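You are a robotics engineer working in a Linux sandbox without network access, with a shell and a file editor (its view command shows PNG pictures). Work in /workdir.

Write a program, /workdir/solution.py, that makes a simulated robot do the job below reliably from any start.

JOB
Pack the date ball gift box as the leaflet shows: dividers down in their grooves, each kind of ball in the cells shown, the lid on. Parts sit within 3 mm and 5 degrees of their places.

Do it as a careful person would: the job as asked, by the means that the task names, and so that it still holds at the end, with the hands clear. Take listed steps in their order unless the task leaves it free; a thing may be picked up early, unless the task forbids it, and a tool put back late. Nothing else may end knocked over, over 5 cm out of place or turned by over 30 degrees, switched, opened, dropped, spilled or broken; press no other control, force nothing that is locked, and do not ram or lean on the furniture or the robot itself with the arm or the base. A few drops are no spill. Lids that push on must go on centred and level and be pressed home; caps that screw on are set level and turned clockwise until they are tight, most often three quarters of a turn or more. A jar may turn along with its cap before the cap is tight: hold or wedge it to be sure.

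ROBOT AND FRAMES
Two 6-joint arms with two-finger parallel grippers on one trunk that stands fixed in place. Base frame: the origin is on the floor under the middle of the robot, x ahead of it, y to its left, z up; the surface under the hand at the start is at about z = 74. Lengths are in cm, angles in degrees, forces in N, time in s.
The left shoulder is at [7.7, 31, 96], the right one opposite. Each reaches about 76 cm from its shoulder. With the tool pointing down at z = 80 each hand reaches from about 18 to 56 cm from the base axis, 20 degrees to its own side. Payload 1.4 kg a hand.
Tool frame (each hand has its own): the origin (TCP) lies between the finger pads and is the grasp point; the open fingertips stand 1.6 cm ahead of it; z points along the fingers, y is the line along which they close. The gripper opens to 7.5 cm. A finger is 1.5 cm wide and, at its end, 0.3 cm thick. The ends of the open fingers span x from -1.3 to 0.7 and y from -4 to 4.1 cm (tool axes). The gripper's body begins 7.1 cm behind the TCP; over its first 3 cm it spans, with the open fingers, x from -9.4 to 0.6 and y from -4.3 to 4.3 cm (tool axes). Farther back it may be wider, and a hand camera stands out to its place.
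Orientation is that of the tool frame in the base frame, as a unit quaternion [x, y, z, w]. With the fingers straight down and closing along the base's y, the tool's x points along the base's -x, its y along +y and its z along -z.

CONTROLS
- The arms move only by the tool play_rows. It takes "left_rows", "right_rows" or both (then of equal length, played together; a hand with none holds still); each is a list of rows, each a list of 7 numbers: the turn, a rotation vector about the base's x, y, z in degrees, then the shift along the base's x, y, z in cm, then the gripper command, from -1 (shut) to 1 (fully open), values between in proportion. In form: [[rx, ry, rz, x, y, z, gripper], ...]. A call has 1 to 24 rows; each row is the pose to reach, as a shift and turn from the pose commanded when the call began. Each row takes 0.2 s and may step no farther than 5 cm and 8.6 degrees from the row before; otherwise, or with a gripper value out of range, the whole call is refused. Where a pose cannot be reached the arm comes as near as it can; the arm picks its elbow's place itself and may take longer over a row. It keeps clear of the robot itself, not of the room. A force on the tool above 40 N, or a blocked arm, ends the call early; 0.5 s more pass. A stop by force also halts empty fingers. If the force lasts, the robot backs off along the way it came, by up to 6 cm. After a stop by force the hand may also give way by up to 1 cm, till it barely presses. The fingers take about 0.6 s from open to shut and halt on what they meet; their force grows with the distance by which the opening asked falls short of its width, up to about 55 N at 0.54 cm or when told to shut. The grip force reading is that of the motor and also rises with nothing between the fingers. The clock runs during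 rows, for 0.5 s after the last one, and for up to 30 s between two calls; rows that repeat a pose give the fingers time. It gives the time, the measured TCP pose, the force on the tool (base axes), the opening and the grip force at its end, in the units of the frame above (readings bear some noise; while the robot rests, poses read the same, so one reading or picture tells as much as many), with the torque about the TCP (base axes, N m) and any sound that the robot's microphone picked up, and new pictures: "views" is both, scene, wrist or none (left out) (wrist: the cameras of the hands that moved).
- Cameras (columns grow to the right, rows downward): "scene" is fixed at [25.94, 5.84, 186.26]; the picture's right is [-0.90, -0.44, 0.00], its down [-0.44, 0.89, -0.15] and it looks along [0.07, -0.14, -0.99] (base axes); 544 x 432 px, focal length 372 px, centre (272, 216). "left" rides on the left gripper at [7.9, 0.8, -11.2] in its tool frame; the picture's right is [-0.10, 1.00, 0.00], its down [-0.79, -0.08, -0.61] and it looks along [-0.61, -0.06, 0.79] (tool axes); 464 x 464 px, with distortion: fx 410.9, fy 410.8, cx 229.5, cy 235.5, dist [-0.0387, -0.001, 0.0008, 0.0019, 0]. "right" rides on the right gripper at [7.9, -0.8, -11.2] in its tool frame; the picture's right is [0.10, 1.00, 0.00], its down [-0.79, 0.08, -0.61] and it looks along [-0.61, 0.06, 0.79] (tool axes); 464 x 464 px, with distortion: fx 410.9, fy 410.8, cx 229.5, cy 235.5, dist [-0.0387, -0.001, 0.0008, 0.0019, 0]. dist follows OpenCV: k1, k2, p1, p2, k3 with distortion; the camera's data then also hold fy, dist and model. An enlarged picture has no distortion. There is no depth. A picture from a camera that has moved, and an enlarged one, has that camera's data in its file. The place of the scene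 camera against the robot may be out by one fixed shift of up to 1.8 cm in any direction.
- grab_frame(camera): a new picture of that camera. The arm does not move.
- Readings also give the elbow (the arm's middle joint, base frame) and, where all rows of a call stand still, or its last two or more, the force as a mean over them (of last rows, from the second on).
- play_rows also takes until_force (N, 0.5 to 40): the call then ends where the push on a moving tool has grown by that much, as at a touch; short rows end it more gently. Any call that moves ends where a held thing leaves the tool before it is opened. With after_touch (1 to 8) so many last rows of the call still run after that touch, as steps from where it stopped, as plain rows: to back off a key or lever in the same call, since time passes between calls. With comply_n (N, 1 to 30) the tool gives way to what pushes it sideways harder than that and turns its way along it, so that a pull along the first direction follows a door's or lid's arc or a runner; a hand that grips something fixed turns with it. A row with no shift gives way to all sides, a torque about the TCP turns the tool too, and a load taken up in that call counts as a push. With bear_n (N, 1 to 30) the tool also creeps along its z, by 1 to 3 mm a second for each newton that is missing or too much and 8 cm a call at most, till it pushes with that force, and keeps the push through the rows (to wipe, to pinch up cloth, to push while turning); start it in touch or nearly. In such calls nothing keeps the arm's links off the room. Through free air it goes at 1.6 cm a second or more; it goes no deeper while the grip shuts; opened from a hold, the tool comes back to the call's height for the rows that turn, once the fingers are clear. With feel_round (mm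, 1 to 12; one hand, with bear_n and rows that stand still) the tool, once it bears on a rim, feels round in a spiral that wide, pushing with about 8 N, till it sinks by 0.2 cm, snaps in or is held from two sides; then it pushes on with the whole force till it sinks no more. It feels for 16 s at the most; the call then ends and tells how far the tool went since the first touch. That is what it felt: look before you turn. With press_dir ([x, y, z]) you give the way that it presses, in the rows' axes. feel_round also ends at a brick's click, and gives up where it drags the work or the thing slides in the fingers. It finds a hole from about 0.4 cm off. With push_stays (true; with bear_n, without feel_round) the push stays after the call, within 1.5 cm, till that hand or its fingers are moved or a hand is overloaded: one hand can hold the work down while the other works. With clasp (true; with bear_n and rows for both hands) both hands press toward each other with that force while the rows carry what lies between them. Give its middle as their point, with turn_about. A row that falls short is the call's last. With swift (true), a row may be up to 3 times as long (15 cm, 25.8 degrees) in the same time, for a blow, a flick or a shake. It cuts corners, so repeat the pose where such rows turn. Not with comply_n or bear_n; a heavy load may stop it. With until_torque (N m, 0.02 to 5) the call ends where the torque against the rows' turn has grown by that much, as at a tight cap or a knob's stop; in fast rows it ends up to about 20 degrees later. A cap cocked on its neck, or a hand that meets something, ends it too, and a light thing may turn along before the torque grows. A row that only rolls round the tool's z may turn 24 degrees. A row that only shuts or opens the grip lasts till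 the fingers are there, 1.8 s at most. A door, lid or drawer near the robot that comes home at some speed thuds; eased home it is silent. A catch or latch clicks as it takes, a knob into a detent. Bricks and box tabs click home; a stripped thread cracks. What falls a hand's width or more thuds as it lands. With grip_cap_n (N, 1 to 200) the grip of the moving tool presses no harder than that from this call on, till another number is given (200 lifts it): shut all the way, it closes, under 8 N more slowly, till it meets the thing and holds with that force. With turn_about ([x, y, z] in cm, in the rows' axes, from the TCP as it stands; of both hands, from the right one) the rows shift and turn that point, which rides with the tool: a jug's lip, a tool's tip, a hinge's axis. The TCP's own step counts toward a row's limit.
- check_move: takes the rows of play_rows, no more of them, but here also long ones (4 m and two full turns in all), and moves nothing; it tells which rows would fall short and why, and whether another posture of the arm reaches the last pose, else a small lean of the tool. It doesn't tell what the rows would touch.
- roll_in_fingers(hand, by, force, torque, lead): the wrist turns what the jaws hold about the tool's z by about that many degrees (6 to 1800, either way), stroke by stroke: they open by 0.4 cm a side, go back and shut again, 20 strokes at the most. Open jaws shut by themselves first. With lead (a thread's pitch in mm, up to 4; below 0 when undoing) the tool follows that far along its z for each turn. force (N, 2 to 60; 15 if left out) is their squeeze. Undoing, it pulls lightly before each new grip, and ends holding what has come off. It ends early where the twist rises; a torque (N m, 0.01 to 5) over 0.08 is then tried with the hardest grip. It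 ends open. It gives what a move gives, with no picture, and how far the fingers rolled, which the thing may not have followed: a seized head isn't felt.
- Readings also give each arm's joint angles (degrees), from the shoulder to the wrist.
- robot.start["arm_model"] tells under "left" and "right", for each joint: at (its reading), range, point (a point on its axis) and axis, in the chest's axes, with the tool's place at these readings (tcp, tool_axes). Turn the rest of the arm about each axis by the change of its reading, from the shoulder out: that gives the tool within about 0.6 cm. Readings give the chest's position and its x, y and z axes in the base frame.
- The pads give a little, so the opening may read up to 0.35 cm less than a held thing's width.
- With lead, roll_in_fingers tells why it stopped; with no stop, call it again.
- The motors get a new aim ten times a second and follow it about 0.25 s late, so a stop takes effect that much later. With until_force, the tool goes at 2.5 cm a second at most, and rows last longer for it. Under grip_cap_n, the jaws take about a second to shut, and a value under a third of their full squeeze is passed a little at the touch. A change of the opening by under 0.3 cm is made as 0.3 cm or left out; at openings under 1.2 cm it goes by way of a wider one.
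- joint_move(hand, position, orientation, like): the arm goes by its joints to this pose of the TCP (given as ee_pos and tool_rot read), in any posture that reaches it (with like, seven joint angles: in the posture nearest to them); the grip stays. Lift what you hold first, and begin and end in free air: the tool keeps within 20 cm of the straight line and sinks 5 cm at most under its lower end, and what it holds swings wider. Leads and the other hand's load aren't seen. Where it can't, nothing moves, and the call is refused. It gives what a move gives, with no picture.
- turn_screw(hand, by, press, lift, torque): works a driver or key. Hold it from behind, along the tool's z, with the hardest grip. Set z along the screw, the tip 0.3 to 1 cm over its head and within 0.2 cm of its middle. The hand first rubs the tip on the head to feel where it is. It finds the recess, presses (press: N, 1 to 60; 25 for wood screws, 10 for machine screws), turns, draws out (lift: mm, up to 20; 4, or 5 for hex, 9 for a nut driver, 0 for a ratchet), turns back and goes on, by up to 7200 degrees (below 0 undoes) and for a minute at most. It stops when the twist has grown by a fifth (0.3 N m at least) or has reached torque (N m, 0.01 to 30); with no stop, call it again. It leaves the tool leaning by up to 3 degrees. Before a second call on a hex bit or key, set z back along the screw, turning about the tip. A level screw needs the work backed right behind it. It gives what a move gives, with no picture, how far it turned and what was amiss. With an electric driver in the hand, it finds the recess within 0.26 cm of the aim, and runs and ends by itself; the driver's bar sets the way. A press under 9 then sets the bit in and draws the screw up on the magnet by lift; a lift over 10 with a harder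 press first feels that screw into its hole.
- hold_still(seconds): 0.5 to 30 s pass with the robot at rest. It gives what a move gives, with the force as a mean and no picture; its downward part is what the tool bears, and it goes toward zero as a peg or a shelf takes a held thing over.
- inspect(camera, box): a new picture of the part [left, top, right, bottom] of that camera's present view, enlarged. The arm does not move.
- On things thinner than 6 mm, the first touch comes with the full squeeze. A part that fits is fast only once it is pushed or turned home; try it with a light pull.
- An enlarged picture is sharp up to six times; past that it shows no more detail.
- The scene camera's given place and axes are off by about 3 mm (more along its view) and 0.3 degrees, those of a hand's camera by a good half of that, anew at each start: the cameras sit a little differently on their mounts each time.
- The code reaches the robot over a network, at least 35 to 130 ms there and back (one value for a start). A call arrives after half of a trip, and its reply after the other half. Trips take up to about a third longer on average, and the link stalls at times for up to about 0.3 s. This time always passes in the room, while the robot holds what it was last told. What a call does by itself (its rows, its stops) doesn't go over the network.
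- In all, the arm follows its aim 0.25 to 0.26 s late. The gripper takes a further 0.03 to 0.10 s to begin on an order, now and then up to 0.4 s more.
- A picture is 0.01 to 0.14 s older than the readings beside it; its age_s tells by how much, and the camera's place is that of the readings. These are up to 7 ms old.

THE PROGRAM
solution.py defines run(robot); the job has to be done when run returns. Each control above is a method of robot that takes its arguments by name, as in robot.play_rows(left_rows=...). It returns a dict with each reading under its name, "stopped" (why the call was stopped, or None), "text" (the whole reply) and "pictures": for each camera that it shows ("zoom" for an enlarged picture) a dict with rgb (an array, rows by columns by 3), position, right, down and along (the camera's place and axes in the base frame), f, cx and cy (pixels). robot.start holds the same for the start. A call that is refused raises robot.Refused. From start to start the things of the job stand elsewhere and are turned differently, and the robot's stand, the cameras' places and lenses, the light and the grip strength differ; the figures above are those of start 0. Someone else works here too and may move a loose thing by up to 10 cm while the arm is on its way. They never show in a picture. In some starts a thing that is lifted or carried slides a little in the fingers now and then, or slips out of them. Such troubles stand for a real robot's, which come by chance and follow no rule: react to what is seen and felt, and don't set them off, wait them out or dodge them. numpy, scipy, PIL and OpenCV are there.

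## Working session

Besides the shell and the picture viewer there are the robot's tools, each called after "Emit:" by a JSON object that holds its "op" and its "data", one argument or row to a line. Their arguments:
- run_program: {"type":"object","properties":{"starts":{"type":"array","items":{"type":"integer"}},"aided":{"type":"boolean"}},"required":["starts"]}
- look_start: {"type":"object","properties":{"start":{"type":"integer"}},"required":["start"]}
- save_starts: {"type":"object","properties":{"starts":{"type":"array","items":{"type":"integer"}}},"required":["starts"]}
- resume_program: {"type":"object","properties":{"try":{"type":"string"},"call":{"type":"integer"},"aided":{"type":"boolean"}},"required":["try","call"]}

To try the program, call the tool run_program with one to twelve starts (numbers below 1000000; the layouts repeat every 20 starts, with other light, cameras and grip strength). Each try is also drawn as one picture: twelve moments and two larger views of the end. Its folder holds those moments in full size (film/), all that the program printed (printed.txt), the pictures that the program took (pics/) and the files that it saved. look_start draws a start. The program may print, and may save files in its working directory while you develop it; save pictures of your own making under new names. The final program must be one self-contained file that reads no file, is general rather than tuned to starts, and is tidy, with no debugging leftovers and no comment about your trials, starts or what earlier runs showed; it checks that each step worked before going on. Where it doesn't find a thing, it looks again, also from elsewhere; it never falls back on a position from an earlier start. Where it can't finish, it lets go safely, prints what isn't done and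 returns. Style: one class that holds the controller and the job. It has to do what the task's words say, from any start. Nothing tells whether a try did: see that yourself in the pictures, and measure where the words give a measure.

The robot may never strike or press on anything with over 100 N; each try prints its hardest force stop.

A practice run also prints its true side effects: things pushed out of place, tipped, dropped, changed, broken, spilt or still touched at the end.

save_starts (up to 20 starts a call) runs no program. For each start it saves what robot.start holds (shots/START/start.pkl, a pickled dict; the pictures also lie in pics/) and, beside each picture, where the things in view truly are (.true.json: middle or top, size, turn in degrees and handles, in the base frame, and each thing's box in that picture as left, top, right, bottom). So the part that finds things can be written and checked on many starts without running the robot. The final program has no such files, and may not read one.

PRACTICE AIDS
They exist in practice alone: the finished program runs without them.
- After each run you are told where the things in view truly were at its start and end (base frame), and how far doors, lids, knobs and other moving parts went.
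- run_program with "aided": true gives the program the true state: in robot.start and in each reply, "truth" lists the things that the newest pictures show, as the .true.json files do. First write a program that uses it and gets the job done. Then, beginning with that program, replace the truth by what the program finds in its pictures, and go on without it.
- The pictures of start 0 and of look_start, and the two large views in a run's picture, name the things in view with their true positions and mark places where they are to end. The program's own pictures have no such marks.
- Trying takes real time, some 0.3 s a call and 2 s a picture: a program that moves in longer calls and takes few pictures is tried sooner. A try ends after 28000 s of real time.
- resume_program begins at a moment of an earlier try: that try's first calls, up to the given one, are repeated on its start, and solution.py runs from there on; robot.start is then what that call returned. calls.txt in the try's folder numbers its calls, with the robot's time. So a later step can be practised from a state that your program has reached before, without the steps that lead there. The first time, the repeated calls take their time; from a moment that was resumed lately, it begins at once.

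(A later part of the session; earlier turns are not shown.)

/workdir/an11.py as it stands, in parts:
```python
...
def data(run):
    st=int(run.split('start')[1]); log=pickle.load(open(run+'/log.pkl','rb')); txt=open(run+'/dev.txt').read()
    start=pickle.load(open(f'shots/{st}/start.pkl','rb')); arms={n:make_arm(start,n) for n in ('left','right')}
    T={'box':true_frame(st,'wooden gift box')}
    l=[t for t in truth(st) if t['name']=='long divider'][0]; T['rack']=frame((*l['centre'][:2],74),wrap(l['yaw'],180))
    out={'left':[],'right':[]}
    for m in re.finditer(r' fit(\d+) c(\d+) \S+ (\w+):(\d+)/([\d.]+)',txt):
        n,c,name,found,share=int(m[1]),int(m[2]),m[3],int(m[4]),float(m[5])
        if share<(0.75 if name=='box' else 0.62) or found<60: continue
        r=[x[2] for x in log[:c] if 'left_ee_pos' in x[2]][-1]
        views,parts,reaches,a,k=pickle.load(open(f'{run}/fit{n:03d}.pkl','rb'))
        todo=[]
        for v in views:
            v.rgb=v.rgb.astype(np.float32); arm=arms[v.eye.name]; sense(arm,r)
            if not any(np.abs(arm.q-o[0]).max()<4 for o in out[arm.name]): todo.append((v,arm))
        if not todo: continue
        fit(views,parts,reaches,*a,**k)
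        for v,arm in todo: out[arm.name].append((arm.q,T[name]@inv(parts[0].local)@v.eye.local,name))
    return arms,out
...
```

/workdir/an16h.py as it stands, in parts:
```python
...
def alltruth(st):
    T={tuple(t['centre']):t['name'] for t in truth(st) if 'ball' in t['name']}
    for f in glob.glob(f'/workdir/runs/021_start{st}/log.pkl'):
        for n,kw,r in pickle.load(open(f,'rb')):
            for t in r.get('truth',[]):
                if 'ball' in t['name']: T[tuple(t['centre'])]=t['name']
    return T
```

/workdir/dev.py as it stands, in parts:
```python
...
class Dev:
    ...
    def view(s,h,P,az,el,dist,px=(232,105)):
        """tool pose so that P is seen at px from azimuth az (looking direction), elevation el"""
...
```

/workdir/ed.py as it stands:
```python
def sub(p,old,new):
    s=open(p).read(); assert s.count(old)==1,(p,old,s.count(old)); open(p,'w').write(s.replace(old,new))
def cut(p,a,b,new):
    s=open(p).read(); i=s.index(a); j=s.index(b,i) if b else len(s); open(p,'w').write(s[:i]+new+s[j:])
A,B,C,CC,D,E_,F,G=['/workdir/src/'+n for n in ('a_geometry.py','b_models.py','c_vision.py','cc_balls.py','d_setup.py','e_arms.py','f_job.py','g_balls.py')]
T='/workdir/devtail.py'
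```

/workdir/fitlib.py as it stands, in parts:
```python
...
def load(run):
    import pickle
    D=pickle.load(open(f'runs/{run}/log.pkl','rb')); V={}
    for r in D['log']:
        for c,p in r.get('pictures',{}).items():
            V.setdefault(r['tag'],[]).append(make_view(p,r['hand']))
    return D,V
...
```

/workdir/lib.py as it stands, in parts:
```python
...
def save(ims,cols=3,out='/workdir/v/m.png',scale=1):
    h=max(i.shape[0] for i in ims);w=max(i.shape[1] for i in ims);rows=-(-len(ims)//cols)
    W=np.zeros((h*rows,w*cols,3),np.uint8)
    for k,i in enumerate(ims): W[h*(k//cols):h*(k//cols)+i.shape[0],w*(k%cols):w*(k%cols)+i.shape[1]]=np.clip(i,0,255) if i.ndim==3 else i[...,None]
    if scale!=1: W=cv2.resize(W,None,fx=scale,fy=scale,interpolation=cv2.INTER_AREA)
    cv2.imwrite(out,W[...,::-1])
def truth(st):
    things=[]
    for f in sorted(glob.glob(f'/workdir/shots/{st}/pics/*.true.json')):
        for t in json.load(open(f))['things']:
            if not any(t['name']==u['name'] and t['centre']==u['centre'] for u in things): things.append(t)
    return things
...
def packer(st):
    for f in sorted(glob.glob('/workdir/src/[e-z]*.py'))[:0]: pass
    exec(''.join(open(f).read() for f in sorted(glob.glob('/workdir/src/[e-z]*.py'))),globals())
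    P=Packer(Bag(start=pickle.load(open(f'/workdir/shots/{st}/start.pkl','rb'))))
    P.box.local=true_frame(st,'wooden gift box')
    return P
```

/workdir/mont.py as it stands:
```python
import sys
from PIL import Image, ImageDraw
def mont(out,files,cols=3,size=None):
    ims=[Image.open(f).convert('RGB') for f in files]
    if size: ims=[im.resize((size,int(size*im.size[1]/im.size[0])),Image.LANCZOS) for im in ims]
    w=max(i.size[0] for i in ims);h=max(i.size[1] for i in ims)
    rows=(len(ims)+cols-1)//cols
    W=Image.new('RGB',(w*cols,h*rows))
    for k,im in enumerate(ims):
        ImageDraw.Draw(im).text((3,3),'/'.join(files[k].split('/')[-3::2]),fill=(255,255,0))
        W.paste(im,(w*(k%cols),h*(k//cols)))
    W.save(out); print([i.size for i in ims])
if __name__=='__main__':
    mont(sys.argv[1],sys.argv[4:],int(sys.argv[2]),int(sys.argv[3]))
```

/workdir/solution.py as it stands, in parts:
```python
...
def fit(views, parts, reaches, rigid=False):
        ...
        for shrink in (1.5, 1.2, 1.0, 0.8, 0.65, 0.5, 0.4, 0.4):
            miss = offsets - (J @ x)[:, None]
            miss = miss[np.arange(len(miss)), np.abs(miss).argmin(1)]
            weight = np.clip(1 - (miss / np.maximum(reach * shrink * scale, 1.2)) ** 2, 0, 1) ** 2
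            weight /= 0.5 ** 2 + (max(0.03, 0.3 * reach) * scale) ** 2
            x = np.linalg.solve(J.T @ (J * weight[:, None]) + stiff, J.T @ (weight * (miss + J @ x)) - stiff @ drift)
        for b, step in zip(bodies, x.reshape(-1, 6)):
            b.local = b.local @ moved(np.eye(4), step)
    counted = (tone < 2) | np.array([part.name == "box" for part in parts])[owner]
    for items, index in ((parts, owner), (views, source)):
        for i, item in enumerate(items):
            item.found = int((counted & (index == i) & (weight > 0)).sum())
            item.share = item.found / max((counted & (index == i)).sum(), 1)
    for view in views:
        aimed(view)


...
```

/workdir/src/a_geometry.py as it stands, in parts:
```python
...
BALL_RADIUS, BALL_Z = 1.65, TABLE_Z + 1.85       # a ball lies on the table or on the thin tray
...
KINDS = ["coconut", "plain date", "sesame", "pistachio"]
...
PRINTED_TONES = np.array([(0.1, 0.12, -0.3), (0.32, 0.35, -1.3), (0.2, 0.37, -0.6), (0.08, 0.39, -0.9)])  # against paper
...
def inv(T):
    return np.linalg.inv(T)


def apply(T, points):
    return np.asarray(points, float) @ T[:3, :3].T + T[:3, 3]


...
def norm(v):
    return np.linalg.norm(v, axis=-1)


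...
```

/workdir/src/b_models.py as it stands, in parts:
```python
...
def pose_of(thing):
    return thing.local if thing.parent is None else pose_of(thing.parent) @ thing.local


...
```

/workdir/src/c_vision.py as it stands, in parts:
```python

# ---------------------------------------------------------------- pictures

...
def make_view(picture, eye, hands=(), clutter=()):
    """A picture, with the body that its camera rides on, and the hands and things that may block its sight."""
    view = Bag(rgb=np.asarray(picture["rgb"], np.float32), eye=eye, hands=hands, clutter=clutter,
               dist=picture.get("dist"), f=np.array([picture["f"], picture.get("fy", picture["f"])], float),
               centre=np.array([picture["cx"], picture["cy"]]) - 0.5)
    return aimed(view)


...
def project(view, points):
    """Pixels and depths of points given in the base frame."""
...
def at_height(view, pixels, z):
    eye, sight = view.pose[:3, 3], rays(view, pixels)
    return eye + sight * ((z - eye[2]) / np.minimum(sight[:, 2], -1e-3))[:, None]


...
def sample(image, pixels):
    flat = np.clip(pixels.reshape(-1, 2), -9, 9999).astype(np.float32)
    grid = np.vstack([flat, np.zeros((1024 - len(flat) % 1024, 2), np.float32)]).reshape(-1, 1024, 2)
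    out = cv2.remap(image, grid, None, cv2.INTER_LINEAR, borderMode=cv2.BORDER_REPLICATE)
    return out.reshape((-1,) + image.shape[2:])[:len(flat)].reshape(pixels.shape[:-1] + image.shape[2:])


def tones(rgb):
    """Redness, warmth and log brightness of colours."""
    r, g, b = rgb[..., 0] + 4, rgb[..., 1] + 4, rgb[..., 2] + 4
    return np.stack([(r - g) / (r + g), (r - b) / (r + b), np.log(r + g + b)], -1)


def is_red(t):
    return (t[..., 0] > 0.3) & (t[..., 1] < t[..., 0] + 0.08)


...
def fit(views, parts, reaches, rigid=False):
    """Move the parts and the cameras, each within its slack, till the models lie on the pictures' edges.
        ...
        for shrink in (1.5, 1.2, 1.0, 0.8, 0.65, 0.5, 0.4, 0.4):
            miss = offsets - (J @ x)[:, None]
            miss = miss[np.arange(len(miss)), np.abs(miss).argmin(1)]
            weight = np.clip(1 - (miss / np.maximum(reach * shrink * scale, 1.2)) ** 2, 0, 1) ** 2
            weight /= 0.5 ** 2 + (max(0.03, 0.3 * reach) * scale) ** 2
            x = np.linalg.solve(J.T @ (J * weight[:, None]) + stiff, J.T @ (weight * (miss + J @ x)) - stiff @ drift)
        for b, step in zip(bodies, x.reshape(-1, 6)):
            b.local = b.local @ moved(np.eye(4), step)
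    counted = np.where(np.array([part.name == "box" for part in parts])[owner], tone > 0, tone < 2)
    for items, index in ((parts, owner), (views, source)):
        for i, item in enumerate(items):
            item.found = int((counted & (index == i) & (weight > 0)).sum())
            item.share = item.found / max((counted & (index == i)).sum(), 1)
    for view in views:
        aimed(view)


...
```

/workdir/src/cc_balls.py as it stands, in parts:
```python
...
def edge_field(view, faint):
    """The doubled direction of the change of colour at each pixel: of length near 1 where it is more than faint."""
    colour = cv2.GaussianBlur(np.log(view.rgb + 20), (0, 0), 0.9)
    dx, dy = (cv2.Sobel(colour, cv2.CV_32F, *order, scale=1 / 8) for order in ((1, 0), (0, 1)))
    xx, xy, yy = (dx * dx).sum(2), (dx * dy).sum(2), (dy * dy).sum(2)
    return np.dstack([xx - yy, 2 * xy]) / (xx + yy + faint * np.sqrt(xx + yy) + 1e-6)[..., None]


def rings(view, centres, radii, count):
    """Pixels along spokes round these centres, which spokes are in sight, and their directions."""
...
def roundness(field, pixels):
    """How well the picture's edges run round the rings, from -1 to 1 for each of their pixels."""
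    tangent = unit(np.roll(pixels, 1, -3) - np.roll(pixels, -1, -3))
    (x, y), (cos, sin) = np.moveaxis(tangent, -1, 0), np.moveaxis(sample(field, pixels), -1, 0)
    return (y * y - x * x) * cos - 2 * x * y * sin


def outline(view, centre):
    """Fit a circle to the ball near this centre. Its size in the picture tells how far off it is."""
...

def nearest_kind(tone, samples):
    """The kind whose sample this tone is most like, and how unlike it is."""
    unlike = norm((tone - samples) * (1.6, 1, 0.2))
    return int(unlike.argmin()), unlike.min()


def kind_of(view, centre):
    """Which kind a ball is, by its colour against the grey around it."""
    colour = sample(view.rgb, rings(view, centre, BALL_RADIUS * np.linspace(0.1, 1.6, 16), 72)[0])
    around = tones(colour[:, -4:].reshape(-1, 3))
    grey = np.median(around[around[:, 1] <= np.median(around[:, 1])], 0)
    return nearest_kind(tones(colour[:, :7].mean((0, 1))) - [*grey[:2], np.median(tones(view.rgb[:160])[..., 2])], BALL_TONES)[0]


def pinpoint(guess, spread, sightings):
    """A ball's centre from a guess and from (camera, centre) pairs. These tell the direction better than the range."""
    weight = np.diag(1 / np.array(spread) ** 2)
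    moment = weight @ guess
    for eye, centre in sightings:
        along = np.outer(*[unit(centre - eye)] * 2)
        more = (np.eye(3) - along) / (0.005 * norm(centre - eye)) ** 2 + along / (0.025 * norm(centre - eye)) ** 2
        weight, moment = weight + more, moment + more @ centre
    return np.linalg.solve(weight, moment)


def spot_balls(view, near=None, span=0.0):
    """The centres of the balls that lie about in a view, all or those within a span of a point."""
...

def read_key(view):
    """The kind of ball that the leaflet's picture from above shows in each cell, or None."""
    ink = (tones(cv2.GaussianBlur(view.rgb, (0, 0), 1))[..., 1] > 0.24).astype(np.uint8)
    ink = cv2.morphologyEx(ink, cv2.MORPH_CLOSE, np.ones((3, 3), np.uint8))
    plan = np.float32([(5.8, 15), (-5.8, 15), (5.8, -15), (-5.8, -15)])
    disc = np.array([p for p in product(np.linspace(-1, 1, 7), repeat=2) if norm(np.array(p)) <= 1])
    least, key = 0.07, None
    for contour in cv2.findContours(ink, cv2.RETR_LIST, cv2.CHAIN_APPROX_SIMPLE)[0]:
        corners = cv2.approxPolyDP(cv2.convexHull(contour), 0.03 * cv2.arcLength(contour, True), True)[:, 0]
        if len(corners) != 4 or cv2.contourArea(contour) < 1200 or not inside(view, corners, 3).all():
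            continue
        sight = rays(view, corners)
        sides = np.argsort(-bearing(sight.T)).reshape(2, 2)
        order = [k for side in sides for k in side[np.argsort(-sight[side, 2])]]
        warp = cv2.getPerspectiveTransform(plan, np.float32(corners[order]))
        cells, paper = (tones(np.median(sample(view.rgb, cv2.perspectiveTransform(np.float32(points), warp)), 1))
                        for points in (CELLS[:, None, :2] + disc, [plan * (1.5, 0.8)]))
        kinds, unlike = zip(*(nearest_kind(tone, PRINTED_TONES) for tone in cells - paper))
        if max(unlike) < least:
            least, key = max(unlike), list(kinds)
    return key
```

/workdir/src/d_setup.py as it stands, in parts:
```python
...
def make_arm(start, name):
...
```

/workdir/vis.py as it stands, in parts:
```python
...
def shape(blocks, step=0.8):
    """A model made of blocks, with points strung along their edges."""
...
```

```bash
cd /workdir && python3 - <<'E'
from ed import *
sub(C,'counted = (tone < 2) | np.array([part.name == "box" for part in parts])[owner]','counted = np.where(np.array([part.name == "box" for part in parts])[owner], tone > 0, tone < 2)')
E
cat > an23.py <<'E'
from lib import *
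import lib
for thr in (0.08,0.15,0.2):
    def is_red(t): return (t[..., 0] > 0.3) & (t[..., 1] < t[..., 0] + thr)
    lib.is_red=is_red
    out=[]
    for n in (175,176,177,179,180,181,182,184,185,189,190,191,192,194,195,203,204,208,20,21,22,23,24,25,26,27,28,29,30):
        views,parts,reaches,a,k=pickle.load(open(f'runs/022_start16/fit{n:03d}.pkl','rb'))
        for v in views: v.rgb=v.rgb.astype(np.float32)
        fit(views,parts,reaches,*a,**k)
        out.append(f'{n}{parts[0].name[0]}:'+'/'.join(f'{v.share:.2f}' for v in views))
    print(thr,' '.join(out))
E
python3 an23.py; grep -n "fit0[0-3]" runs/022_start11/dev.txt | cut -c1-110 | tail -22
```

```text
0.08 175b:0.67 176b:0.49 177b:0.64 179b:0.74/0.71 180b:0.82 181b:0.54 182b:0.70 184b:0.63 185b:0.50 189b:0.49 190b:0.79 191b:0.66 192b:0.53 194b:0.74 195b:0.60 203b:0.65 204b:0.49 208b:0.47 20b:0.83 21r:0.63 22r:0.63 23r:0.64 24r:0.63 25r:0.64 26r:0.48 27r:0.63 28r:0.63 29r:0.64 30r:0.69
0.15 175b:0.74 176b:0.54 177b:0.73 179b:0.85/0.75 180b:0.86 181b:0.57 182b:0.73 184b:0.74 185b:0.57 189b:0.56 190b:0.84 191b:0.68 192b:0.57 194b:0.81 195b:0.64 203b:0.74 204b:0.53 208b:0.72 20b:0.83 21r:0.82 22r:0.82 23r:0.83 24r:0.83 25r:0.85 26r:0.58 27r:0.85 28r:0.87 29r:0.90 30r:0.91
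0.2 175b:0.77 176b:0.55 177b:0.74 179b:0.86/0.78 180b:0.87 181b:0.58 182b:0.74 184b:0.77 185b:0.59 189b:0.57 190b:0.85 191b:0.68 192b:0.58 194b:0.82 195b:0.65 203b:0.78 204b:0.56 208b:0.76 20b:0.83 21r:0.86 22r:0.85 23r:0.87 24r:0.86 25r:0.91 26r:0.60 27r:0.62 28r:0.92 29r:0.95 30r:0.95
19: fit014 c9 0.0s lid:180/0.84 r=0.84[ 0.29 -0.03  0.36  0.12  1.79 -0.03]
20: fit015 c9 0.0s lid:180/0.83 r=0.83[ 0.16 -0.03 -0.19  0.1  -1.47 -0.02]
21: fit016 c9 0.0s lid:176/0.82 r=0.82[-0.06 -0.03 -0.02 -0.01  0.02 -0.  ]
25: fit017 c15 0.0s box:377/0.85 l=0.85[ 5.11  1.6   0.83  0.6  -1.9  -0.41]
26: fit018 c15 0.0s box:220/0.48 l=0.48[ 4.97  1.57  0.9   0.6  -1.08 -0.43]
27: fit019 c15 0.0s box:254/0.53 l=0.53[ 4.76  1.62  2.47  0.64 -1.72 -0.39]
28: fit020 c15 0.0s box:382/0.86 l=0.86[ 0.16  0.03  0.05  0.01 -0.06  0.01]
34: fit021 c19 0.1s rac:130/0.75 sho:15/0.34 r=0.54[ 0.36 -1.77 -0.67  0.42 -0.32 -0.24]
35: fit022 c19 0.1s rac:129/0.75 sho:16/0.35 r=0.54[ 0.39 -1.73 -0.03 -1.9   0.24 -0.22]
36: fit023 c19 0.1s rac:86/0.51 sho:16/0.31 r=0.40[ 1.28  0.15  0.35 -2.18 -0.34  0.47]
38: fit024 c21 0.1s rac:54/0.43 sho:26/0.57 r=0.40[ 0.39 -1.45 -0.16 -0.49 -0.33 -0.28]
39: fit025 c21 0.1s rac:42/0.33 sho:28/0.62 r=0.39[ 0.57 -1.56  0.49 -1.91 -0.58 -0.42]
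40: fit026 c21 0.1s rac:37/0.31 sho:0/0.00 r=0.26[ 0.67 -1.4  -0.03 -0.79 -0.45 -0.28]
42: fit027 c23 0.1s rac:101/0.69 sho:17/0.59 r=0.59[ 0.84 -1.4  -0.41 -0.17 -0.03 -0.13]
43: fit028 c23 0.1s rac:101/0.69 sho:18/0.62 r=0.60[ 0.83 -1.36 -0.47 -1.75 -0.01 -0.13]
44: fit029 c23 0.1s rac:84/0.53 sho:14/0.47 r=0.51[ 1.11 -1.68 -0.71  0.75 -0.55 -0.23]
47: fit030 c25 0.1s rac:63/0.37 sho:11/0.34 r=0.21[ 0.59 -1.7  -2.93 -0.91  1.16 -0.25]
48: fit031 c25 0.1s rac:64/0.38 sho:11/0.35 r=0.21[ 0.54 -1.64 -0.21 -2.43  0.13 -0.23]
49: fit032 c25 0.1s rac:63/0.37 sho:13/0.41 r=0.22[ 0.57 -1.77 -5.62  0.62  2.25 -0.28]
51: fit033 c27 0.1s rac:82/0.59 sho:30/0.60 r=0.54[ 0.77 -1.32 -0.59  1.1  -0.55 -0.19]
52: fit034 c27 0.1s rac:82/0.59 sho:30/0.60 r=0.54[ 0.8  -1.27  0.07 -1.2   0.07 -0.18]
53: fit035 c27 0.1s rac:53/0.36 sho:28/0.58 r=0.35[ 1.46 -0.65 -0.16  0.31 -0.37 -0.09]
```

```bash
cd /workdir && cat > an23.py <<'E'
from lib import *
import lib,re
res={}
for thr in (0.08,0.18):
    def is_red(t): return (t[..., 0] > 0.3) & (t[..., 1] < t[..., 0] + thr)
    lib.is_red=is_red
    out=[]
    for n in range(21,36):
        views,parts,reaches,a,k=pickle.load(open(f'runs/022_start11/fit{n:03d}.pkl','rb'))
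        for v in views: v.rgb=v.rgb.astype(np.float32)
        fit(views,parts,reaches,*a,**k)
        out.append(f'{n}{parts[0].name[0]}:'+'/'.join(f'{v.share:.2f}' for v in views))
    print(thr,' '.join(out))
    for n in range(30,130):
        views,parts,reaches,a,k=pickle.load(open(f'runs/022_start16/fit{n:03d}.pkl','rb'))
        if len(views)<2 or parts[-1].parent.name!='right': continue
        for v in views: v.rgb=v.rgb.astype(np.float32)
        fit(views,parts,reaches,*a,**k)
        res.setdefault(n,[]).append(np.r_[apply(inv(parts[0].local)@pose_of(parts[-1]),parts[-1].shape.ends).ravel(),parts[-1].share,[v.share for v in views]])
X=np.array(list(res.values())); d=X[:,1]-X[:,0]
print(len(X),d.mean(0),np.abs(d).max(0),X[:,1,6:].min(0),X[:,0,6:].min(0),sep='\n')
E
python3 an23.py
```

```text
0.08 21r:0.54 22r:0.54 23r:0.40 24r:0.40 25r:0.39 26r:0.26 27r:0.59 28r:0.60 29r:0.51 30r:0.21 31r:0.21 32r:0.22 33r:0.54 34r:0.54 35r:0.35
0.18 21r:0.75 22r:0.74 23r:0.56 24r:0.76 25r:0.76 26r:0.55 27r:0.77 28r:0.77 29r:0.61 30r:0.27 31r:0.27 32r:0.26 33r:0.85 34r:0.85 35r:0.51
42
[-0.    0.   -0.   -0.01  0.    0.01  0.08  0.08  0.04]
[0.06 0.01 0.01 0.06 0.04 0.03 0.29 0.14 0.1 ]
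[0.75 0.75 0.75]
[0.53 0.73 0.68]
```

```bash
cd /workdir && python3 - <<'E'
from ed import *
sub(C,'t[..., 0] + 0.08)','t[..., 0] + 0.18)')
E
cat an16.py an16h.py | head -50; grep -n surveyed runs/022_start1*/dev.txt | cut -c1-300; p=runs/022_start11/pics; ls $p | grep left.png | head -5;  python3 mont.py v/m.png 2 464 $p/023_left.png runs/022_start16/pics/023_left.png
```

```text
from an16h import *
import collections
c=collections.Counter()
for st in (0,2,4,5,7,9,10,13,19):
    T=alltruth(st); C=np.array(list(T)); names=list(T.values())
    for f in sorted(glob.glob(f'runs/021_start{st}/view_tray*')):
        v=pickle.load(open(f,'rb')); v.rgb=v.rgb.astype(np.float32)
        for b in spot_balls(v):
            g=at_height(v,project(v,b)[0],75.9)[0]; D=norm(C-g); i=D.argmin()
            c[(names[i] if D[i]<2.5 else 'none',KINDS[kind_of(v,b)])]+=1
    for f in sorted(glob.glob(f'runs/021_start{st}/view_leaflet*')):
        v=pickle.load(open(f,'rb')); v.rgb=v.rgb.astype(np.float32); print(read_key(v))
print(c)
from lib import *
def alltruth(st):
    T={tuple(t['centre']):t['name'] for t in truth(st) if 'ball' in t['name']}
    for f in glob.glob(f'/workdir/runs/021_start{st}/log.pkl'):
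        for n,kw,r in pickle.load(open(f,'rb')):
            for t in r.get('truth',[]):
                if 'ball' in t['name']: T[tuple(t['centre'])]=t['name']
    return T
runs/022_start11/dev.txt:30:surveyed 12 [(1, 35, 27), (1, 43, 21), (0, 37, 33), (1, 42, 27), (0, 39, 41), (3, 33, 22), (1, 25, 41), (3, 30, 27), (2, 24, 33), (3, 31, 34), (2, 24, 21), (0, 52, 38)]
runs/022_start16/dev.txt:32:surveyed 12 [(1, 53, 12), (0, 45, 32), (1, 48, 18), (3, 41, 12), (3, 53, 24), (3, 42, 24), (2, 35, 21), (1, 40, 31), (2, 35, 12), (0, 47, 12), (0, 53, 31), (2, 31, 32)]
runs/022_start16/dev.txt:404:surveyed 9 [(0, 45, 32), (2, 31, 32), (0, 53, 31), (2, 35, 21), (3, 52, 24), (3, 41, 24), (1, 40, 31), (1, 52, 12), (1, 47, 17)]
runs/022_start16/dev.txt:426:surveyed 11 [(0, 45, 32), (0, 53, 31), (3, 42, 24), (1, 47, 18), (2, 31, 32), (3, 52, 24), (2, 35, 21), (1, 40, 31), (1, 53, 11), (3, 40, 12), (0, 46, 12)]
runs/022_start16/dev.txt:437:surveyed 12 [(1, 53, 12), (1, 48, 18), (2, 35, 12), (0, 45, 32), (3, 53, 24), (3, 42, 24), (3, 40, 12), (2, 35, 21), (1, 40, 31), (0, 47, 12), (0, 53, 31), (2, 31, 32)]
000_left.png
020_left.png
023_left.png
[(464, 464), (464, 464)]
```

View /workdir/runs/022_start11/pics/023_left.png

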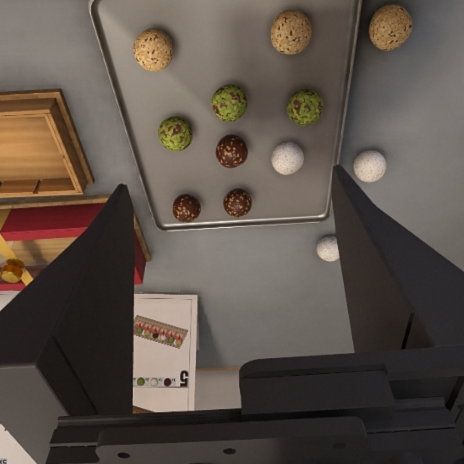

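```bash
cd /workdir && ls shots | tr '\n' ' '; python3 - <<'E'
import json
d=json.load(open('/workdir/shots/3/pics/000_left.true.json')); print(str(d)[:700])
E
```

```text
0 1 10 11 12 13 14 15 16 17 18 19 2 3 4 5 6 7 8 9 {'time_s': 0.0, 'things': [{'name': 'wooden gift box', 'centre': [43.1, -8.7, 75.5], 'size': [30.0, 11.6, 3.0], 'yaw': -93.0, 'tilt': 0, 'foot_top_z': [74.0, 77.0], 'box': [-10, 148, 183, 274]}, {'name': 'long divider', 'centre': [40.8, -32.7, 76.3], 'size': [28.0, 0.3, 2.2], 'yaw': 8.0, 'tilt': 0, 'foot_top_z': [75.2, 77.4]}, {'name': 'short divider', 'centre': [41.2, -35.8, 76.3], 'size': [9.6, 0.3, 2.2], 'yaw': 8.0, 'tilt': 0, 'foot_top_z': [75.2, 77.4]}, {'name': 'short divider', 'centre': [41.6, -38.8, 76.3], 'size': [9.6, 0.3, 2.2], 'yaw': 8.0, 'tilt': 0, 'foot_top_z': [75.2, 77.4]}, {'name': 'short divider', 'centre': [42.1, -41.9, 76.3], 'size': [9.6, 0.3, 2.2], 'yaw': 8.0, 'tilt': 0
```

Emit:
{"op": "save_starts", "data": {
  "starts": [900,901,902,903,904,905,906,907,908,909,910,911,912,913,914,915,916,917,918,919]
}}

```text
shots/900: start.pkl, pics/000_scene.true.json, pics/000_right.true.json, pics/000_left.true.json
shots/901: start.pkl, pics/000_scene.true.json, pics/000_right.true.json, pics/000_left.true.json
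shots/902: start.pkl, pics/000_scene.true.json, pics/000_right.true.json, pics/000_left.true.json
shots/903: start.pkl, pics/000_scene.true.json, pics/000_right.true.json, pics/000_left.true.json
shots/904: start.pkl, pics/000_scene.true.json, pics/000_right.true.json, pics/000_left.true.json
shots/905: start.pkl, pics/000_scene.true.json, pics/000_right.true.json, pics/000_left.true.json
shots/906: start.pkl, pics/000_scene.true.json, pics/000_right.true.json, pics/000_left.true.json
shots/907: start.pkl, pics/000_scene.true.json, pics/000_right.true.json, pics/000_left.true.json
shots/908: start.pkl, pics/000_scene.true.json, pics/000_right.true.json, pics/000_left.true.json
shots/909: start.pkl, pics/000_scene.true.json, pics/000_right.true.json, pics/000_left.true.json
shots/910: start.pkl, pics/000_scene.true.json, pics/000_right.true.json, pics/000_left.true.json
shots/911: start.pkl, pics/000_scene.true.json, pics/000_right.true.json, pics/000_left.true.json
shots/912: start.pkl, pics/000_scene.true.json, pics/000_right.true.json, pics/000_left.true.json
shots/913: start.pkl, pics/000_scene.true.json, pics/000_right.true.json, pics/000_left.true.json
shots/914: start.pkl, pics/000_scene.true.json, pics/000_right.true.json, pics/000_left.true.json
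shots/915: start.pkl, pics/000_scene.true.json, pics/000_right.true.json, pics/000_left.true.json
shots/916: start.pkl, pics/000_scene.true.json, pics/000_right.true.json, pics/000_left.true.json
shots/917: start.pkl, pics/000_scene.true.json, pics/000_right.true.json, pics/000_left.true.json
shots/918: start.pkl, pics/000_scene.true.json, pics/000_right.true.json, pics/000_left.true.json
shots/919: start.pkl, pics/000_scene.true.json, pics/000_right.true.json, pics/000_left.true.json
```

```bash
cd /workdir && cat > an24.py <<'E'
from lib import *
from an16h import alltruth
def feats(view,centre):
    colour = sample(view.rgb, rings(view, centre, BALL_RADIUS * np.linspace(0.1, 1.6, 16), 72)[0])
    around = tones(colour[:, -4:].reshape(-1, 3))
    grey = np.median(around[around[:, 1] <= np.median(around[:, 1])], 0)
    t=tones(colour[:, :7].mean((0, 1)))
    return np.r_[t-grey, t[2]-np.median(tones(view.rgb[:160])[..., 2]), t]
rows=[]
def add(v,T,tag):
    C=np.array(list(T)); names=list(T.values())
    if not len(C): return
    for b in spot_balls(v):
        g=at_height(v,project(v,b)[0],75.9)[0]; D=norm(C-g); i=D.argmin()
        if D[i]<2.7: rows.append([[k[:5] for k in KINDS].index(names[i][:5]),*feats(v,b),tag])
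for st in list(range(20))+list(range(900,920)):
    s=pickle.load(open(f'shots/{st}/start.pkl','rb'))
    T={tuple(t['centre']):t['name'] for t in truth(st) if 'ball' in t['name']}
    for n in ('left','right'):
        a=make_arm(s,n); add(make_view(s['pictures'][n],a.hand,[a.hand]),T,st)
for st in (0,2,4,5,7,9,10,13,19):
    for f in sorted(glob.glob(f'runs/021_start{st}/view_tray*')):
        v=pickle.load(open(f,'rb')); v.rgb=v.rgb.astype(np.float32); add(v,alltruth(st),100+st)
R=np.array(rows); np.save('tones.npy',R)
for k in range(4):
    x=R[R[:,0]==k][:,1:]; print(KINDS[k],len(x))
    print(np.percentile(np.c_[x[:,:7],x[:,0]/np.maximum(x[:,1],0.01)],[0,3,50,97,100],axis=0))
E
python3 an24.py
```

```text
coconut 128
[[-0.03 -0.05 -0.14  0.13 -0.    0.01  5.98 -2.76]
 [-0.02 -0.04  0.05  0.17  0.01  0.02  6.04 -2.5 ]
 [ 0.    0.    0.51  0.43  0.02  0.04  6.42  0.03]
 [ 0.03  0.06  0.78  0.64  0.04  0.08  6.58  0.8 ]
 [ 0.03  0.07  1.55  0.67  0.04  0.08  6.63  1.04]]
plain date 97
[[ 0.14  0.23 -1.57 -1.12  0.16  0.26  4.92  0.54]
 [ 0.14  0.24 -1.17 -1.01  0.17  0.27  4.96  0.55]
 [ 0.17  0.29 -0.59 -0.65  0.19  0.32  5.25  0.6 ]
 [ 0.21  0.35 -0.24 -0.42  0.21  0.36  5.54  0.64]
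 [ 0.21  0.36  0.29 -0.33  0.22  0.39  5.57  0.64]]
sesame 64
[[ 0.05  0.17 -0.43 -0.26  0.07  0.22  5.61  0.27]
 [ 0.05  0.18 -0.32 -0.13  0.07  0.22  5.79  0.28]
 [ 0.08  0.22  0.18  0.16  0.09  0.26  6.11  0.34]
 [ 0.1   0.26  0.45  0.39  0.12  0.3   6.33  0.38]
 [ 0.1   0.27  0.47  0.41  0.12  0.3   6.37  0.39]]
pistachio 78
[[-0.07  0.26 -0.76 -0.65 -0.03  0.26  5.35 -0.27]
 [-0.06  0.26 -0.69 -0.61 -0.02  0.31  5.39 -0.2 ]
 [-0.01  0.3  -0.21 -0.24  0.    0.34  5.7  -0.05]
 [ 0.02  0.36  0.08 -0.01  0.04  0.37  5.96  0.07]
 [ 0.03  0.37  0.2   0.03  0.05  0.39  5.99  0.09]]
```

```bash
cd /workdir && python3 - <<'E'
from ed import *
cut(CC,'def nearest_kind','def pinpoint','''def kind_of(view, centre):
    """Which kind a ball is, by its hue against the grey around it."""
    colour = sample(view.rgb, rings(view, centre, BALL_RADIUS * np.linspace(0.1, 1.6, 16), 72)[0])
    around = tones(colour[:, -4:].reshape(-1, 3))
    grey = np.median(around[around[:, 1] <= np.median(around[:, 1])], 0) * (np.median(around[:, 1]) < 0.2)
    redness, warmth, _ = tones(colour[:, :7].mean((0, 1))) - np.clip(grey, -0.08, 0.08)
    return 0 if warmth < 0.12 else 1 if redness > 0.465 * warmth else 2 if redness > 0.18 * warmth else 3


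''')
sub(CC,''' * (np.median(around[:, 1]) < 0.2)
    redness, warmth, _ = tones(colour[:, :7].mean((0, 1))) - np.clip(grey, -0.08, 0.08)''','''
    redness, warmth, _ = tones(colour[:, :7].mean((0, 1))) - (grey if grey[1] < 0.1 else 0)''')
sub(CC,'''        kinds, unlike = zip(*(nearest_kind(tone, PRINTED_TONES) for tone in cells - paper))
        if max(unlike) < least:
            least, key = max(unlike), list(kinds)
''','''        for gain in np.linspace(0.8, 1.25, 10):
            unlike = norm((gain * (cells - paper)[:, None] - PRINTED_TONES) * (1.6, 1, 0.2))
            if unlike.min(1).max() < least:
                least, key = unlike.min(1).max(), unlike.argmin(1).tolist()
''')
import re
s=open(A).read(); s=re.sub(r'BALL_TONES = .*\n','',s); open(A,'w').write(s)
E
cat > an25.py <<'E'
from lib import *
src=open('src/cc_balls.py').read(); src=src[src.index('def read_key'):].replace("        for gain in","        print(' ',int(cv2.contourArea(contour)),[round(norm((g * (cells - paper)[:, None] - PRINTED_TONES) * (1.6, 1, 0.2)).min(1).max(),3) for g in (0.8,0.9,1,1.1,1.25)],end='')\n        for gain in")
exec(src.replace('round(','round(float(').replace('.max(),3)','.max()),3)'))
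for f in sorted(glob.glob(f'runs/021_start*/view_leaflet*')):
    v=pickle.load(open(f,'rb')); v.rgb=v.rgb.astype(np.float32); print(read_key(v))
E
python3 an25.py; python3 an16.py | tail -1
```

```text
  1658 [0.19, 0.256, 0.336, 0.422, 0.557]  2727 [0.165, 0.108, 0.072, 0.118, 0.225]  3289 [0.115, 0.054, 0.038, 0.109, 0.216][0, 1, 2, 3, 0, 1, 2, 3, 0, 1, 2, 3]
  1532 [0.212, 0.279, 0.359, 0.446, 0.582]  3082 [0.15, 0.122, 0.113, 0.14, 0.248]  4074 [0.145, 0.079, 0.021, 0.06, 0.159][0, 1, 2, 3, 0, 1, 2, 3, 0, 1, 2, 3]
  1585 [0.203, 0.223, 0.223, 0.229, 0.267]  3483 [0.163, 0.138, 0.085, 0.082, 0.177]  3781 [0.137, 0.139, 0.193, 0.262, 0.375]  4156 [0.148, 0.084, 0.02, 0.06, 0.159][0, 1, 2, 3, 0, 1, 2, 3, 0, 1, 2, 3]
  1387 [0.156, 0.129, 0.113, 0.103, 0.156]  2316 [0.207, 0.278, 0.362, 0.452, 0.591]  2689 [0.158, 0.125, 0.073, 0.115, 0.222]  3407 [0.143, 0.077, 0.018, 0.077, 0.179][0, 1, 2, 3, 0, 1, 2, 3, 0, 1, 2, 3]
  2943 [0.171, 0.133, 0.082, 0.094, 0.198]  3323 [0.139, 0.073, 0.019, 0.078, 0.179][0, 1, 2, 3, 0, 1, 2, 3, 0, 1, 2, 3]
  1883 [0.376, 0.397, 0.418, 0.439, 0.471]  2886 [0.165, 0.137, 0.084, 0.08, 0.182]  3429 [0.142, 0.076, 0.025, 0.084, 0.187][0, 1, 2, 3, 0, 1, 2, 3, 0, 1, 2, 3]
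  1336 [0.193, 0.254, 0.331, 0.415, 0.547]  2610 [0.164, 0.118, 0.074, 0.101, 0.206]  3681 [0.15, 0.085, 0.032, 0.077, 0.18][0, 1, 2, 3, 0, 1, 2, 3, 0, 1, 2, 3]
  3242 [0.17, 0.148, 0.096, 0.068, 0.168]  2715 [0.189, 0.254, 0.333, 0.419, 0.553]  3566 [0.15, 0.087, 0.024, 0.056, 0.155][0, 1, 2, 3, 0, 1, 2, 3, 0, 1, 2, 3]
  3674 [0.144, 0.078, 0.023, 0.07, 0.171][0, 1, 2, 3, 0, 1, 2, 3, 0, 1, 2, 3]
Counter({('coconut ball', 'coconut'): 65, ('plain date ball', 'plain date'): 50, ('pistachio ball', 'pistachio'): 40, ('sesame ball', 'sesame'): 31, ('none', 'plain date'): 23, ('none', 'pistachio'): 19, ('none', 'sesame'): 18, ('none', 'coconut'): 5})
```

```bash
cd /workdir && python3 - <<'E'
from ed import *
sub(CC,'least, key = 0.07, None','least, key = 0.055, None')
E
cat > an26.py <<'E'
from lib import *
import re
t=open('runs/022_start16/dev.txt').read().split('\n')
ns=[int(re.search(r'fit(\d+)',t[i-1]).group(1)) for i,l in enumerate(t) if l.startswith(' pin') and t[i-1].startswith(' fit')]
print(ns)
ims=[]
for n in ns:
    views,parts,reaches,a,k=pickle.load(open(f'runs/022_start16/fit{n:03d}.pkl','rb'))
    for v in views: v.rgb=v.rgb.astype(np.float32)
    fit(views,parts,reaches,*a,**k)
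    v=views[0]; ball=[b for b in v.clutter if b.parent is v.eye][0]; c=pose_of(ball)[:3,3]
    px,clear,_=rings(v,c,BALL_RADIUS+np.linspace(-0.5,0.5,51),72)
    px2,clear2,_=rings(v,c,BALL_RADIUS+np.linspace(-0.1,0.1,5),72)
    o=outline(v,c)
    print(n,KINDS[ball.kind],ball.local[:3,3],clear.mean().round(2),clear2.mean().round(2),(roundness(edge_field(v,0.004),px2)[clear2].max(1)>0.72).sum(),None if o is None else o-c)
    if n in (179,ns[0],ns[5]):
        im=v.rgb.copy(); im[v.blind>0]+=(0,0,60)
        for p in px2[:,2]: cv2.circle(im,tuple(p.round().astype(int)),1,(0,255,0),-1)
        ims.append(im[100:330,110:360])
save(ims,3,scale=1.5)
E
python3 an26.py
```

```text
[144, 145, 146, 147, 153, 154, 155, 156, 162, 163, 164, 170, 171, 172, 173, 179, 198]
144 sesame [0.18 0.   1.18] 0.51 0.58 37 [-0.08  0.03  0.1 ]
145 sesame [0.17 0.06 1.12] 0.51 0.57 36 [0. 0. 0.]
146 sesame [0.17 0.06 1.12] 0.51 0.57 37 [-0.06 -0.02  0.04]
147 sesame [0.2  0.06 1.09] 0.51 0.57 37 [-0.04 -0.02  0.05]
153 pistachio [0.04 0.   1.05] 0.49 0.56 36 [-0.01  0.04  0.02]
154 pistachio [0.03 0.04 1.04] 0.5 0.54 35 [-0.06 -0.03  0.03]
155 pistachio [0.06 0.04 1.02] 0.5 0.54 37 [0. 0. 0.]
156 pistachio [0.06 0.04 1.02] 0.5 0.54 34 [-0.13 -0.08  0.09]
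162 coconut [0.19 0.   0.94] 0.5 0.57 37 [-0.02  0.01  0.16]
163 coconut [ 0.11 -0.01  0.84] 0.49 0.56 38 [ 0.05 -0.02 -0.05]
164 coconut [0.11 0.01 0.87] 0.49 0.54 36 [ 0.15 -0.13 -0.16]
170 plain date [0.39 0.   0.91] 0.5 0.57 36 [ 0.2  -0.17 -0.01]
171 plain date [0.26 0.01 0.95] 0.47 0.53 35 [-0.03 -0.09  0.01]
172 plain date [ 0.24 -0.07  0.95] 0.49 0.54 39 [ 0.23 -0.19 -0.13]
173 plain date [ 0.17 -0.04  1.06] 0.49 0.54 38 [ 0.11 -0.12 -0.07]
179 plain date [-0.21  0.    0.96] 0.44 0.5 31 None
198 plain date [-0.21  0.    0.96] 0.44 0.5 36 None
```

View /workdir/v/m.png

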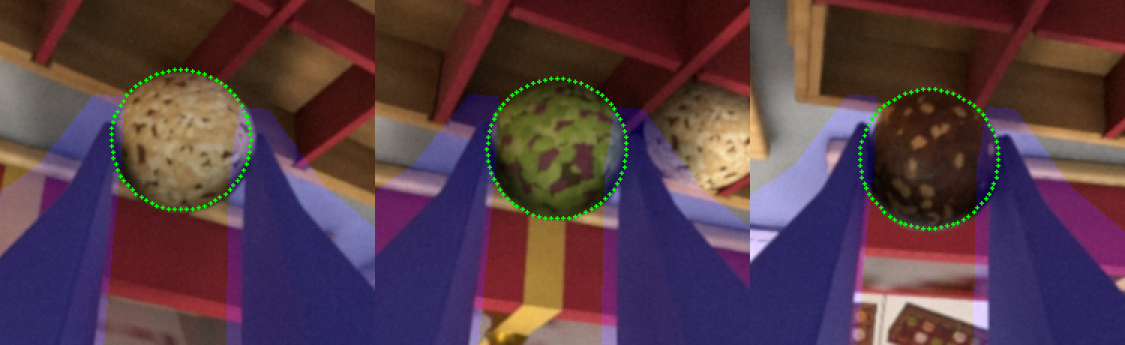

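```bash
cd /workdir && awk '/^take /{f=1} f{print} /^took /{f=0}' runs/022_start16/dev.txt | cut -c1-170 | sed -n 1,64p
```

```text
take right sesame [34.63 11.6  75.85] 21
  r c304 dq[ 19.76  -4.54   4.44 -12.46  -7.81 -35.37] err[-0.06  0.    0.16  0.23  0.11 -0.03] xyz[-0.05 -0.2  -0.1 ] sd -0.04 1.07
 pin [36.96 14.58 75.61] seen [ 0.1   0.15 -0.17]
  r c306 dq[ -0.25  14.99 -14.72  -0.7   -0.21  -0.29] err[-0.12 -0.04  0.36 -0.1  -0.3   0.1 ] xyz[-0.09 -0.14 -0.14] sd -0.03 1.07
 pin [37.34 14.5  75.43] seen [-0.28  0.23 -0.  ] [ 0.26  0.04 -0.19]
  r c308 dq[-0.32  6.49 -3.84 -2.93  0.15 -0.47] err[ 0.08  0.13 -0.38  0.74  0.22  0.15] xyz[-0.09 -0.09  0.  ] sd -0.07 1.05
  r c310 dq[-0.   -3.89 -2.59  6.48 -0.   -0.  ] err[ 0.04 -0.06  0.48 -0.31 -0.08 -0.09] xyz[-0.12 -0.08 -0.17] sd -0.05 1.04
took False width 4.8 force 0.0 in hand [37.34 14.5  75.43]
take right sesame [34.98 21.29 75.85] 35
  r c328 dq[  5.62 -12.96  21.47 -22.7    0.22   0.27] err[ 0.25  0.03 -0.07 -0.29  0.49  0.42] xyz[-0.03  0.18  0.08] sd -0.06 1.03
  r c330 dq[-0.   -3.68 -3.99  7.66 -0.   -0.  ] err[-0.05 -0.08  0.21 -0.12 -0.08 -0.17] xyz[ 0.   -0.07 -0.04] sd -0.03 1.02
took False width 4.8 force 0.1 in hand [34.98 21.29 75.85]
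take right pistachio [40.06 11.97 75.85] 28
  r c348 dq[-9.99 -0.21  6.35 -0.   -0.55 -0.34] err[ 0.11  0.06  0.17 -0.34 -0.16  0.04] xyz[-0.09  0.11 -0.09] sd -0.05 1.0
  r c350 dq[-0.   -3.4  -4.56  7.96 -0.   -0.  ] err[-0.05 -0.08 -0.12  0.16 -0.08 -0.14] xyz[ 0.03 -0.01  0.11] sd -0.02 0.99
took False width 4.8 force 0.0 in hand [40.06 11.97 75.85]
take right sesame [34.63 11.65 75.85] 21
  r c358 dq[4.4  3.05 2.31 2.1  0.09 0.13] err[ 0.14  0.03 -0.12  0.   -0.    0.17] xyz[-0.06  0.12  0.04] sd -0.03 0.98
 pin [36.39 13.55 76.36] seen [-0.18 -0.27  0.31]
  r c360 dq[ -0.58  11.76 -10.58  -1.13  -0.17  -0.58] err[ 0.01 -0.05  0.21 -0.06 -0.24  0.05] xyz[-0.11 -0.03 -0.06] sd -0.02 0.99
 pin [36.45 13.3  76.54] seen [-0.24 -0.02  0.14] [-0.01 -0.22  0.18]
  r c362 dq[-0.28  5.39 -2.18 -3.35  0.13 -0.27] err[-0.09  0.05 -0.3   0.26 -0.06  0.15] xyz[0.08 0.02 0.08] sd -0.03 0.98
 pin [36.51 13.22 76.55] seen [-0.06 -0.14  0.17] [ 0.02 -0.16  0.07]
  r c365 dq[-0.   -3.87 -2.92  6.79 -0.   -0.  ] err[-0.09  0.05  0.44 -0.16 -0.1  -0.1 ] xyz[-0.07 -0.19 -0.25] sd -0.05 0.99
took True width 3.25 force 2.7 in hand [0.18 0.   1.18]
take right pistachio [40.43 12.09 75.85] 28
  r c394 dq[25.92  3.44 -2.5  -8.73 -0.12  0.69] err[-0.03 -0.41  0.47 -0.81  0.09  0.12] xyz[0.11 0.07 0.19] sd -0.03 1.02
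 pin [42.27 14.08 76.32] seen [-0.18 -0.23  0.23]
  r c396 dq[ -0.13  13.41 -13.88   1.19  -0.17  -0.27] err[-0.05 -0.24  0.06  0.1  -0.16 -0.01] xyz[-0.01 -0.01  0.16] sd 0.04 1.07
 pin [42.35 13.96 76.4 ] seen [-0.26 -0.12  0.16] [ 0.02 -0.1   0.07]
  r c398 dq[-0.12  6.62 -4.32 -2.27  0.07 -0.15] err[ 0.02 -0.12  0.18  0.05  0.21  0.09] xyz[-0.04 -0.09 -0.  ] sd 0.08 1.09
 pin [42.42 13.87 76.44] seen [-0.04 -0.01  0.04] [ 0.08 -0.08  0.03]
  r c401 dq[-0.   -3.94 -2.61  6.55 -0.   -0.  ] err[-0.13  0.28 -0.24 -0.11 -0.09 -0.  ] xyz[ 0.14  0.02 -0.1 ] sd -0.01 1.15
took True width 3.25 force 5.9 in hand [0.04 0.   1.05]
take left coconut [47.22 11.93 75.85] 28
  l c426 dq[-11.36   7.33  20.53 -27.1   19.4   31.06] err[-0.32 -0.05 -0.35  0.32 -0.01 -0.36] xyz[0.2  0.19 0.17] sd 0.12 0.62
 pin [48.01 10.94 75.55] seen [ 0.17 -0.09 -0.17]
  l c428 dq[ 1.05 11.07 -5.7  -5.33  0.33  0.88] err[-0.21 -0.06 -0.29  0.43  0.07 -0.27] xyz[0.12 0.18 0.12] sd 0.14 0.64
 pin [47.55 10.88 75.86] seen [ 0.63 -0.03 -0.49] [-0.33  0.01  0.22]
  l c430 dq[ 0.46  5.86 -2.21 -3.78  0.01  0.4 ] err[-0.06 -0.2   0.35 -0.31 -0.05 -0.19] xyz[-0.02  0.06  0.03] sd 0.19 0.68
 pin [47.39 10.83 75.96] seen [-0.16  0.06  0.13] [-0.23 -0.03  0.11]
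  l c433 dq[-0.   -5.07 -2.11  7.18  0.   -0.  ] err[-0.09  0.59  0.13 -0.07 -0.   -0.1 ] xyz[-0.15  0.17 -0.52] sd 0.01 0.79
took True width 3.26 force 6.3 in hand [0.19 0.   0.94]
take left plain date [52.84 12.07 75.85] 35
  l c451 dq[-16.19 -20.53  39.4  -29.15   1.3    0.02] err[-0.07  0.23 -0.31  0.14 -0.11 -0.12] xyz[ 0.1  -0.01 -0.03] sd -0.16 0.84
 pin [55.45 12.9  75.49] seen [ 0.21 -0.07 -0.16]
  l c453 dq[ -2.67  13.3  -11.47  -1.89  -1.47  -2.23] err[ 0.09 -0.26 -0.08  0.19  0.11  0.36] xyz[ 0.02 -0.09  0.23] sd -0.08 0.9
 pin [55.16 12.76 75.64] seen [ 0.5   0.07 -0.3 ] [ 0.02 -0.14 -0.03]
  l c455 dq[ 0.11  6.94 -4.88 -1.96 -0.04 -0.25] err[ 0.09 -0.04 -0.26  0.43 -0.21  0.09] xyz[-0.04 -0.15  0.1 ] sd -0.07 0.9
 pin [54.87 12.66 75.76] seen [ 0.31 -0.04 -0.15] [-0.14 -0.17  0.02]
  l c458 dq[-0.   -4.86 -1.75  6.61  0.   -0.  ] err[-0.07  0.32 -0.1   0.32 -0.01  0.  ] xyz[-0.11  0.11 -0.29] sd -0.16 0.97
took True width 3.09 force 6.1 in hand [0.39 0.   0.91]
take right plain date [47.64 17.52 75.85] 35
  r c480 dq[ 46.54  40.41 -29.82 -31.36  31.37  63.13] err[ 0.12 -0.18 -0.13  0.27 -0.18  0.07] xyz[-0.12  0.12  0.19] sd 0.08 0.93
 pin [49.86 20.42 76.  ] seen [-0.06 -0.07  0.06]
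  r c482 dq[  0.21  18.58 -25.85   7.26   0.36   0.15] err[-0.06 -0.53  1.24 -1.1  -0.29 -0.04] xyz[-0.05 -0.02 -0.01] sd 0.24 1.04
 pin [49.72 20.07 76.27] seen [ 0.08  0.27 -0.21] [-0.11 -0.21  0.16]
  r c484 dq[ -0.08   8.28 -10.49   2.58   0.16  -0.12] err[-0.09 -0.78  1.65 -1.02 -0.03 -0.17] xyz[-0.04 -0.19 -0.01] sd 0.44 1.18
 pin [49.67 19.81 76.42] seen [-0.06  0.05  0.01] [-0.03 -0.26  0.12]
  r c487 dq[-0.   -2.91 -3.47  6.38 -0.   -0.  ] err[ 0.02 -0.36  1.14 -0.43 -0.1   0.  ] xyz[-0.2  -0.15 -0.26] sd 0.54 1.11
took True width 3.07 force 6.5 in hand [-0.21  0.    0.96]
```

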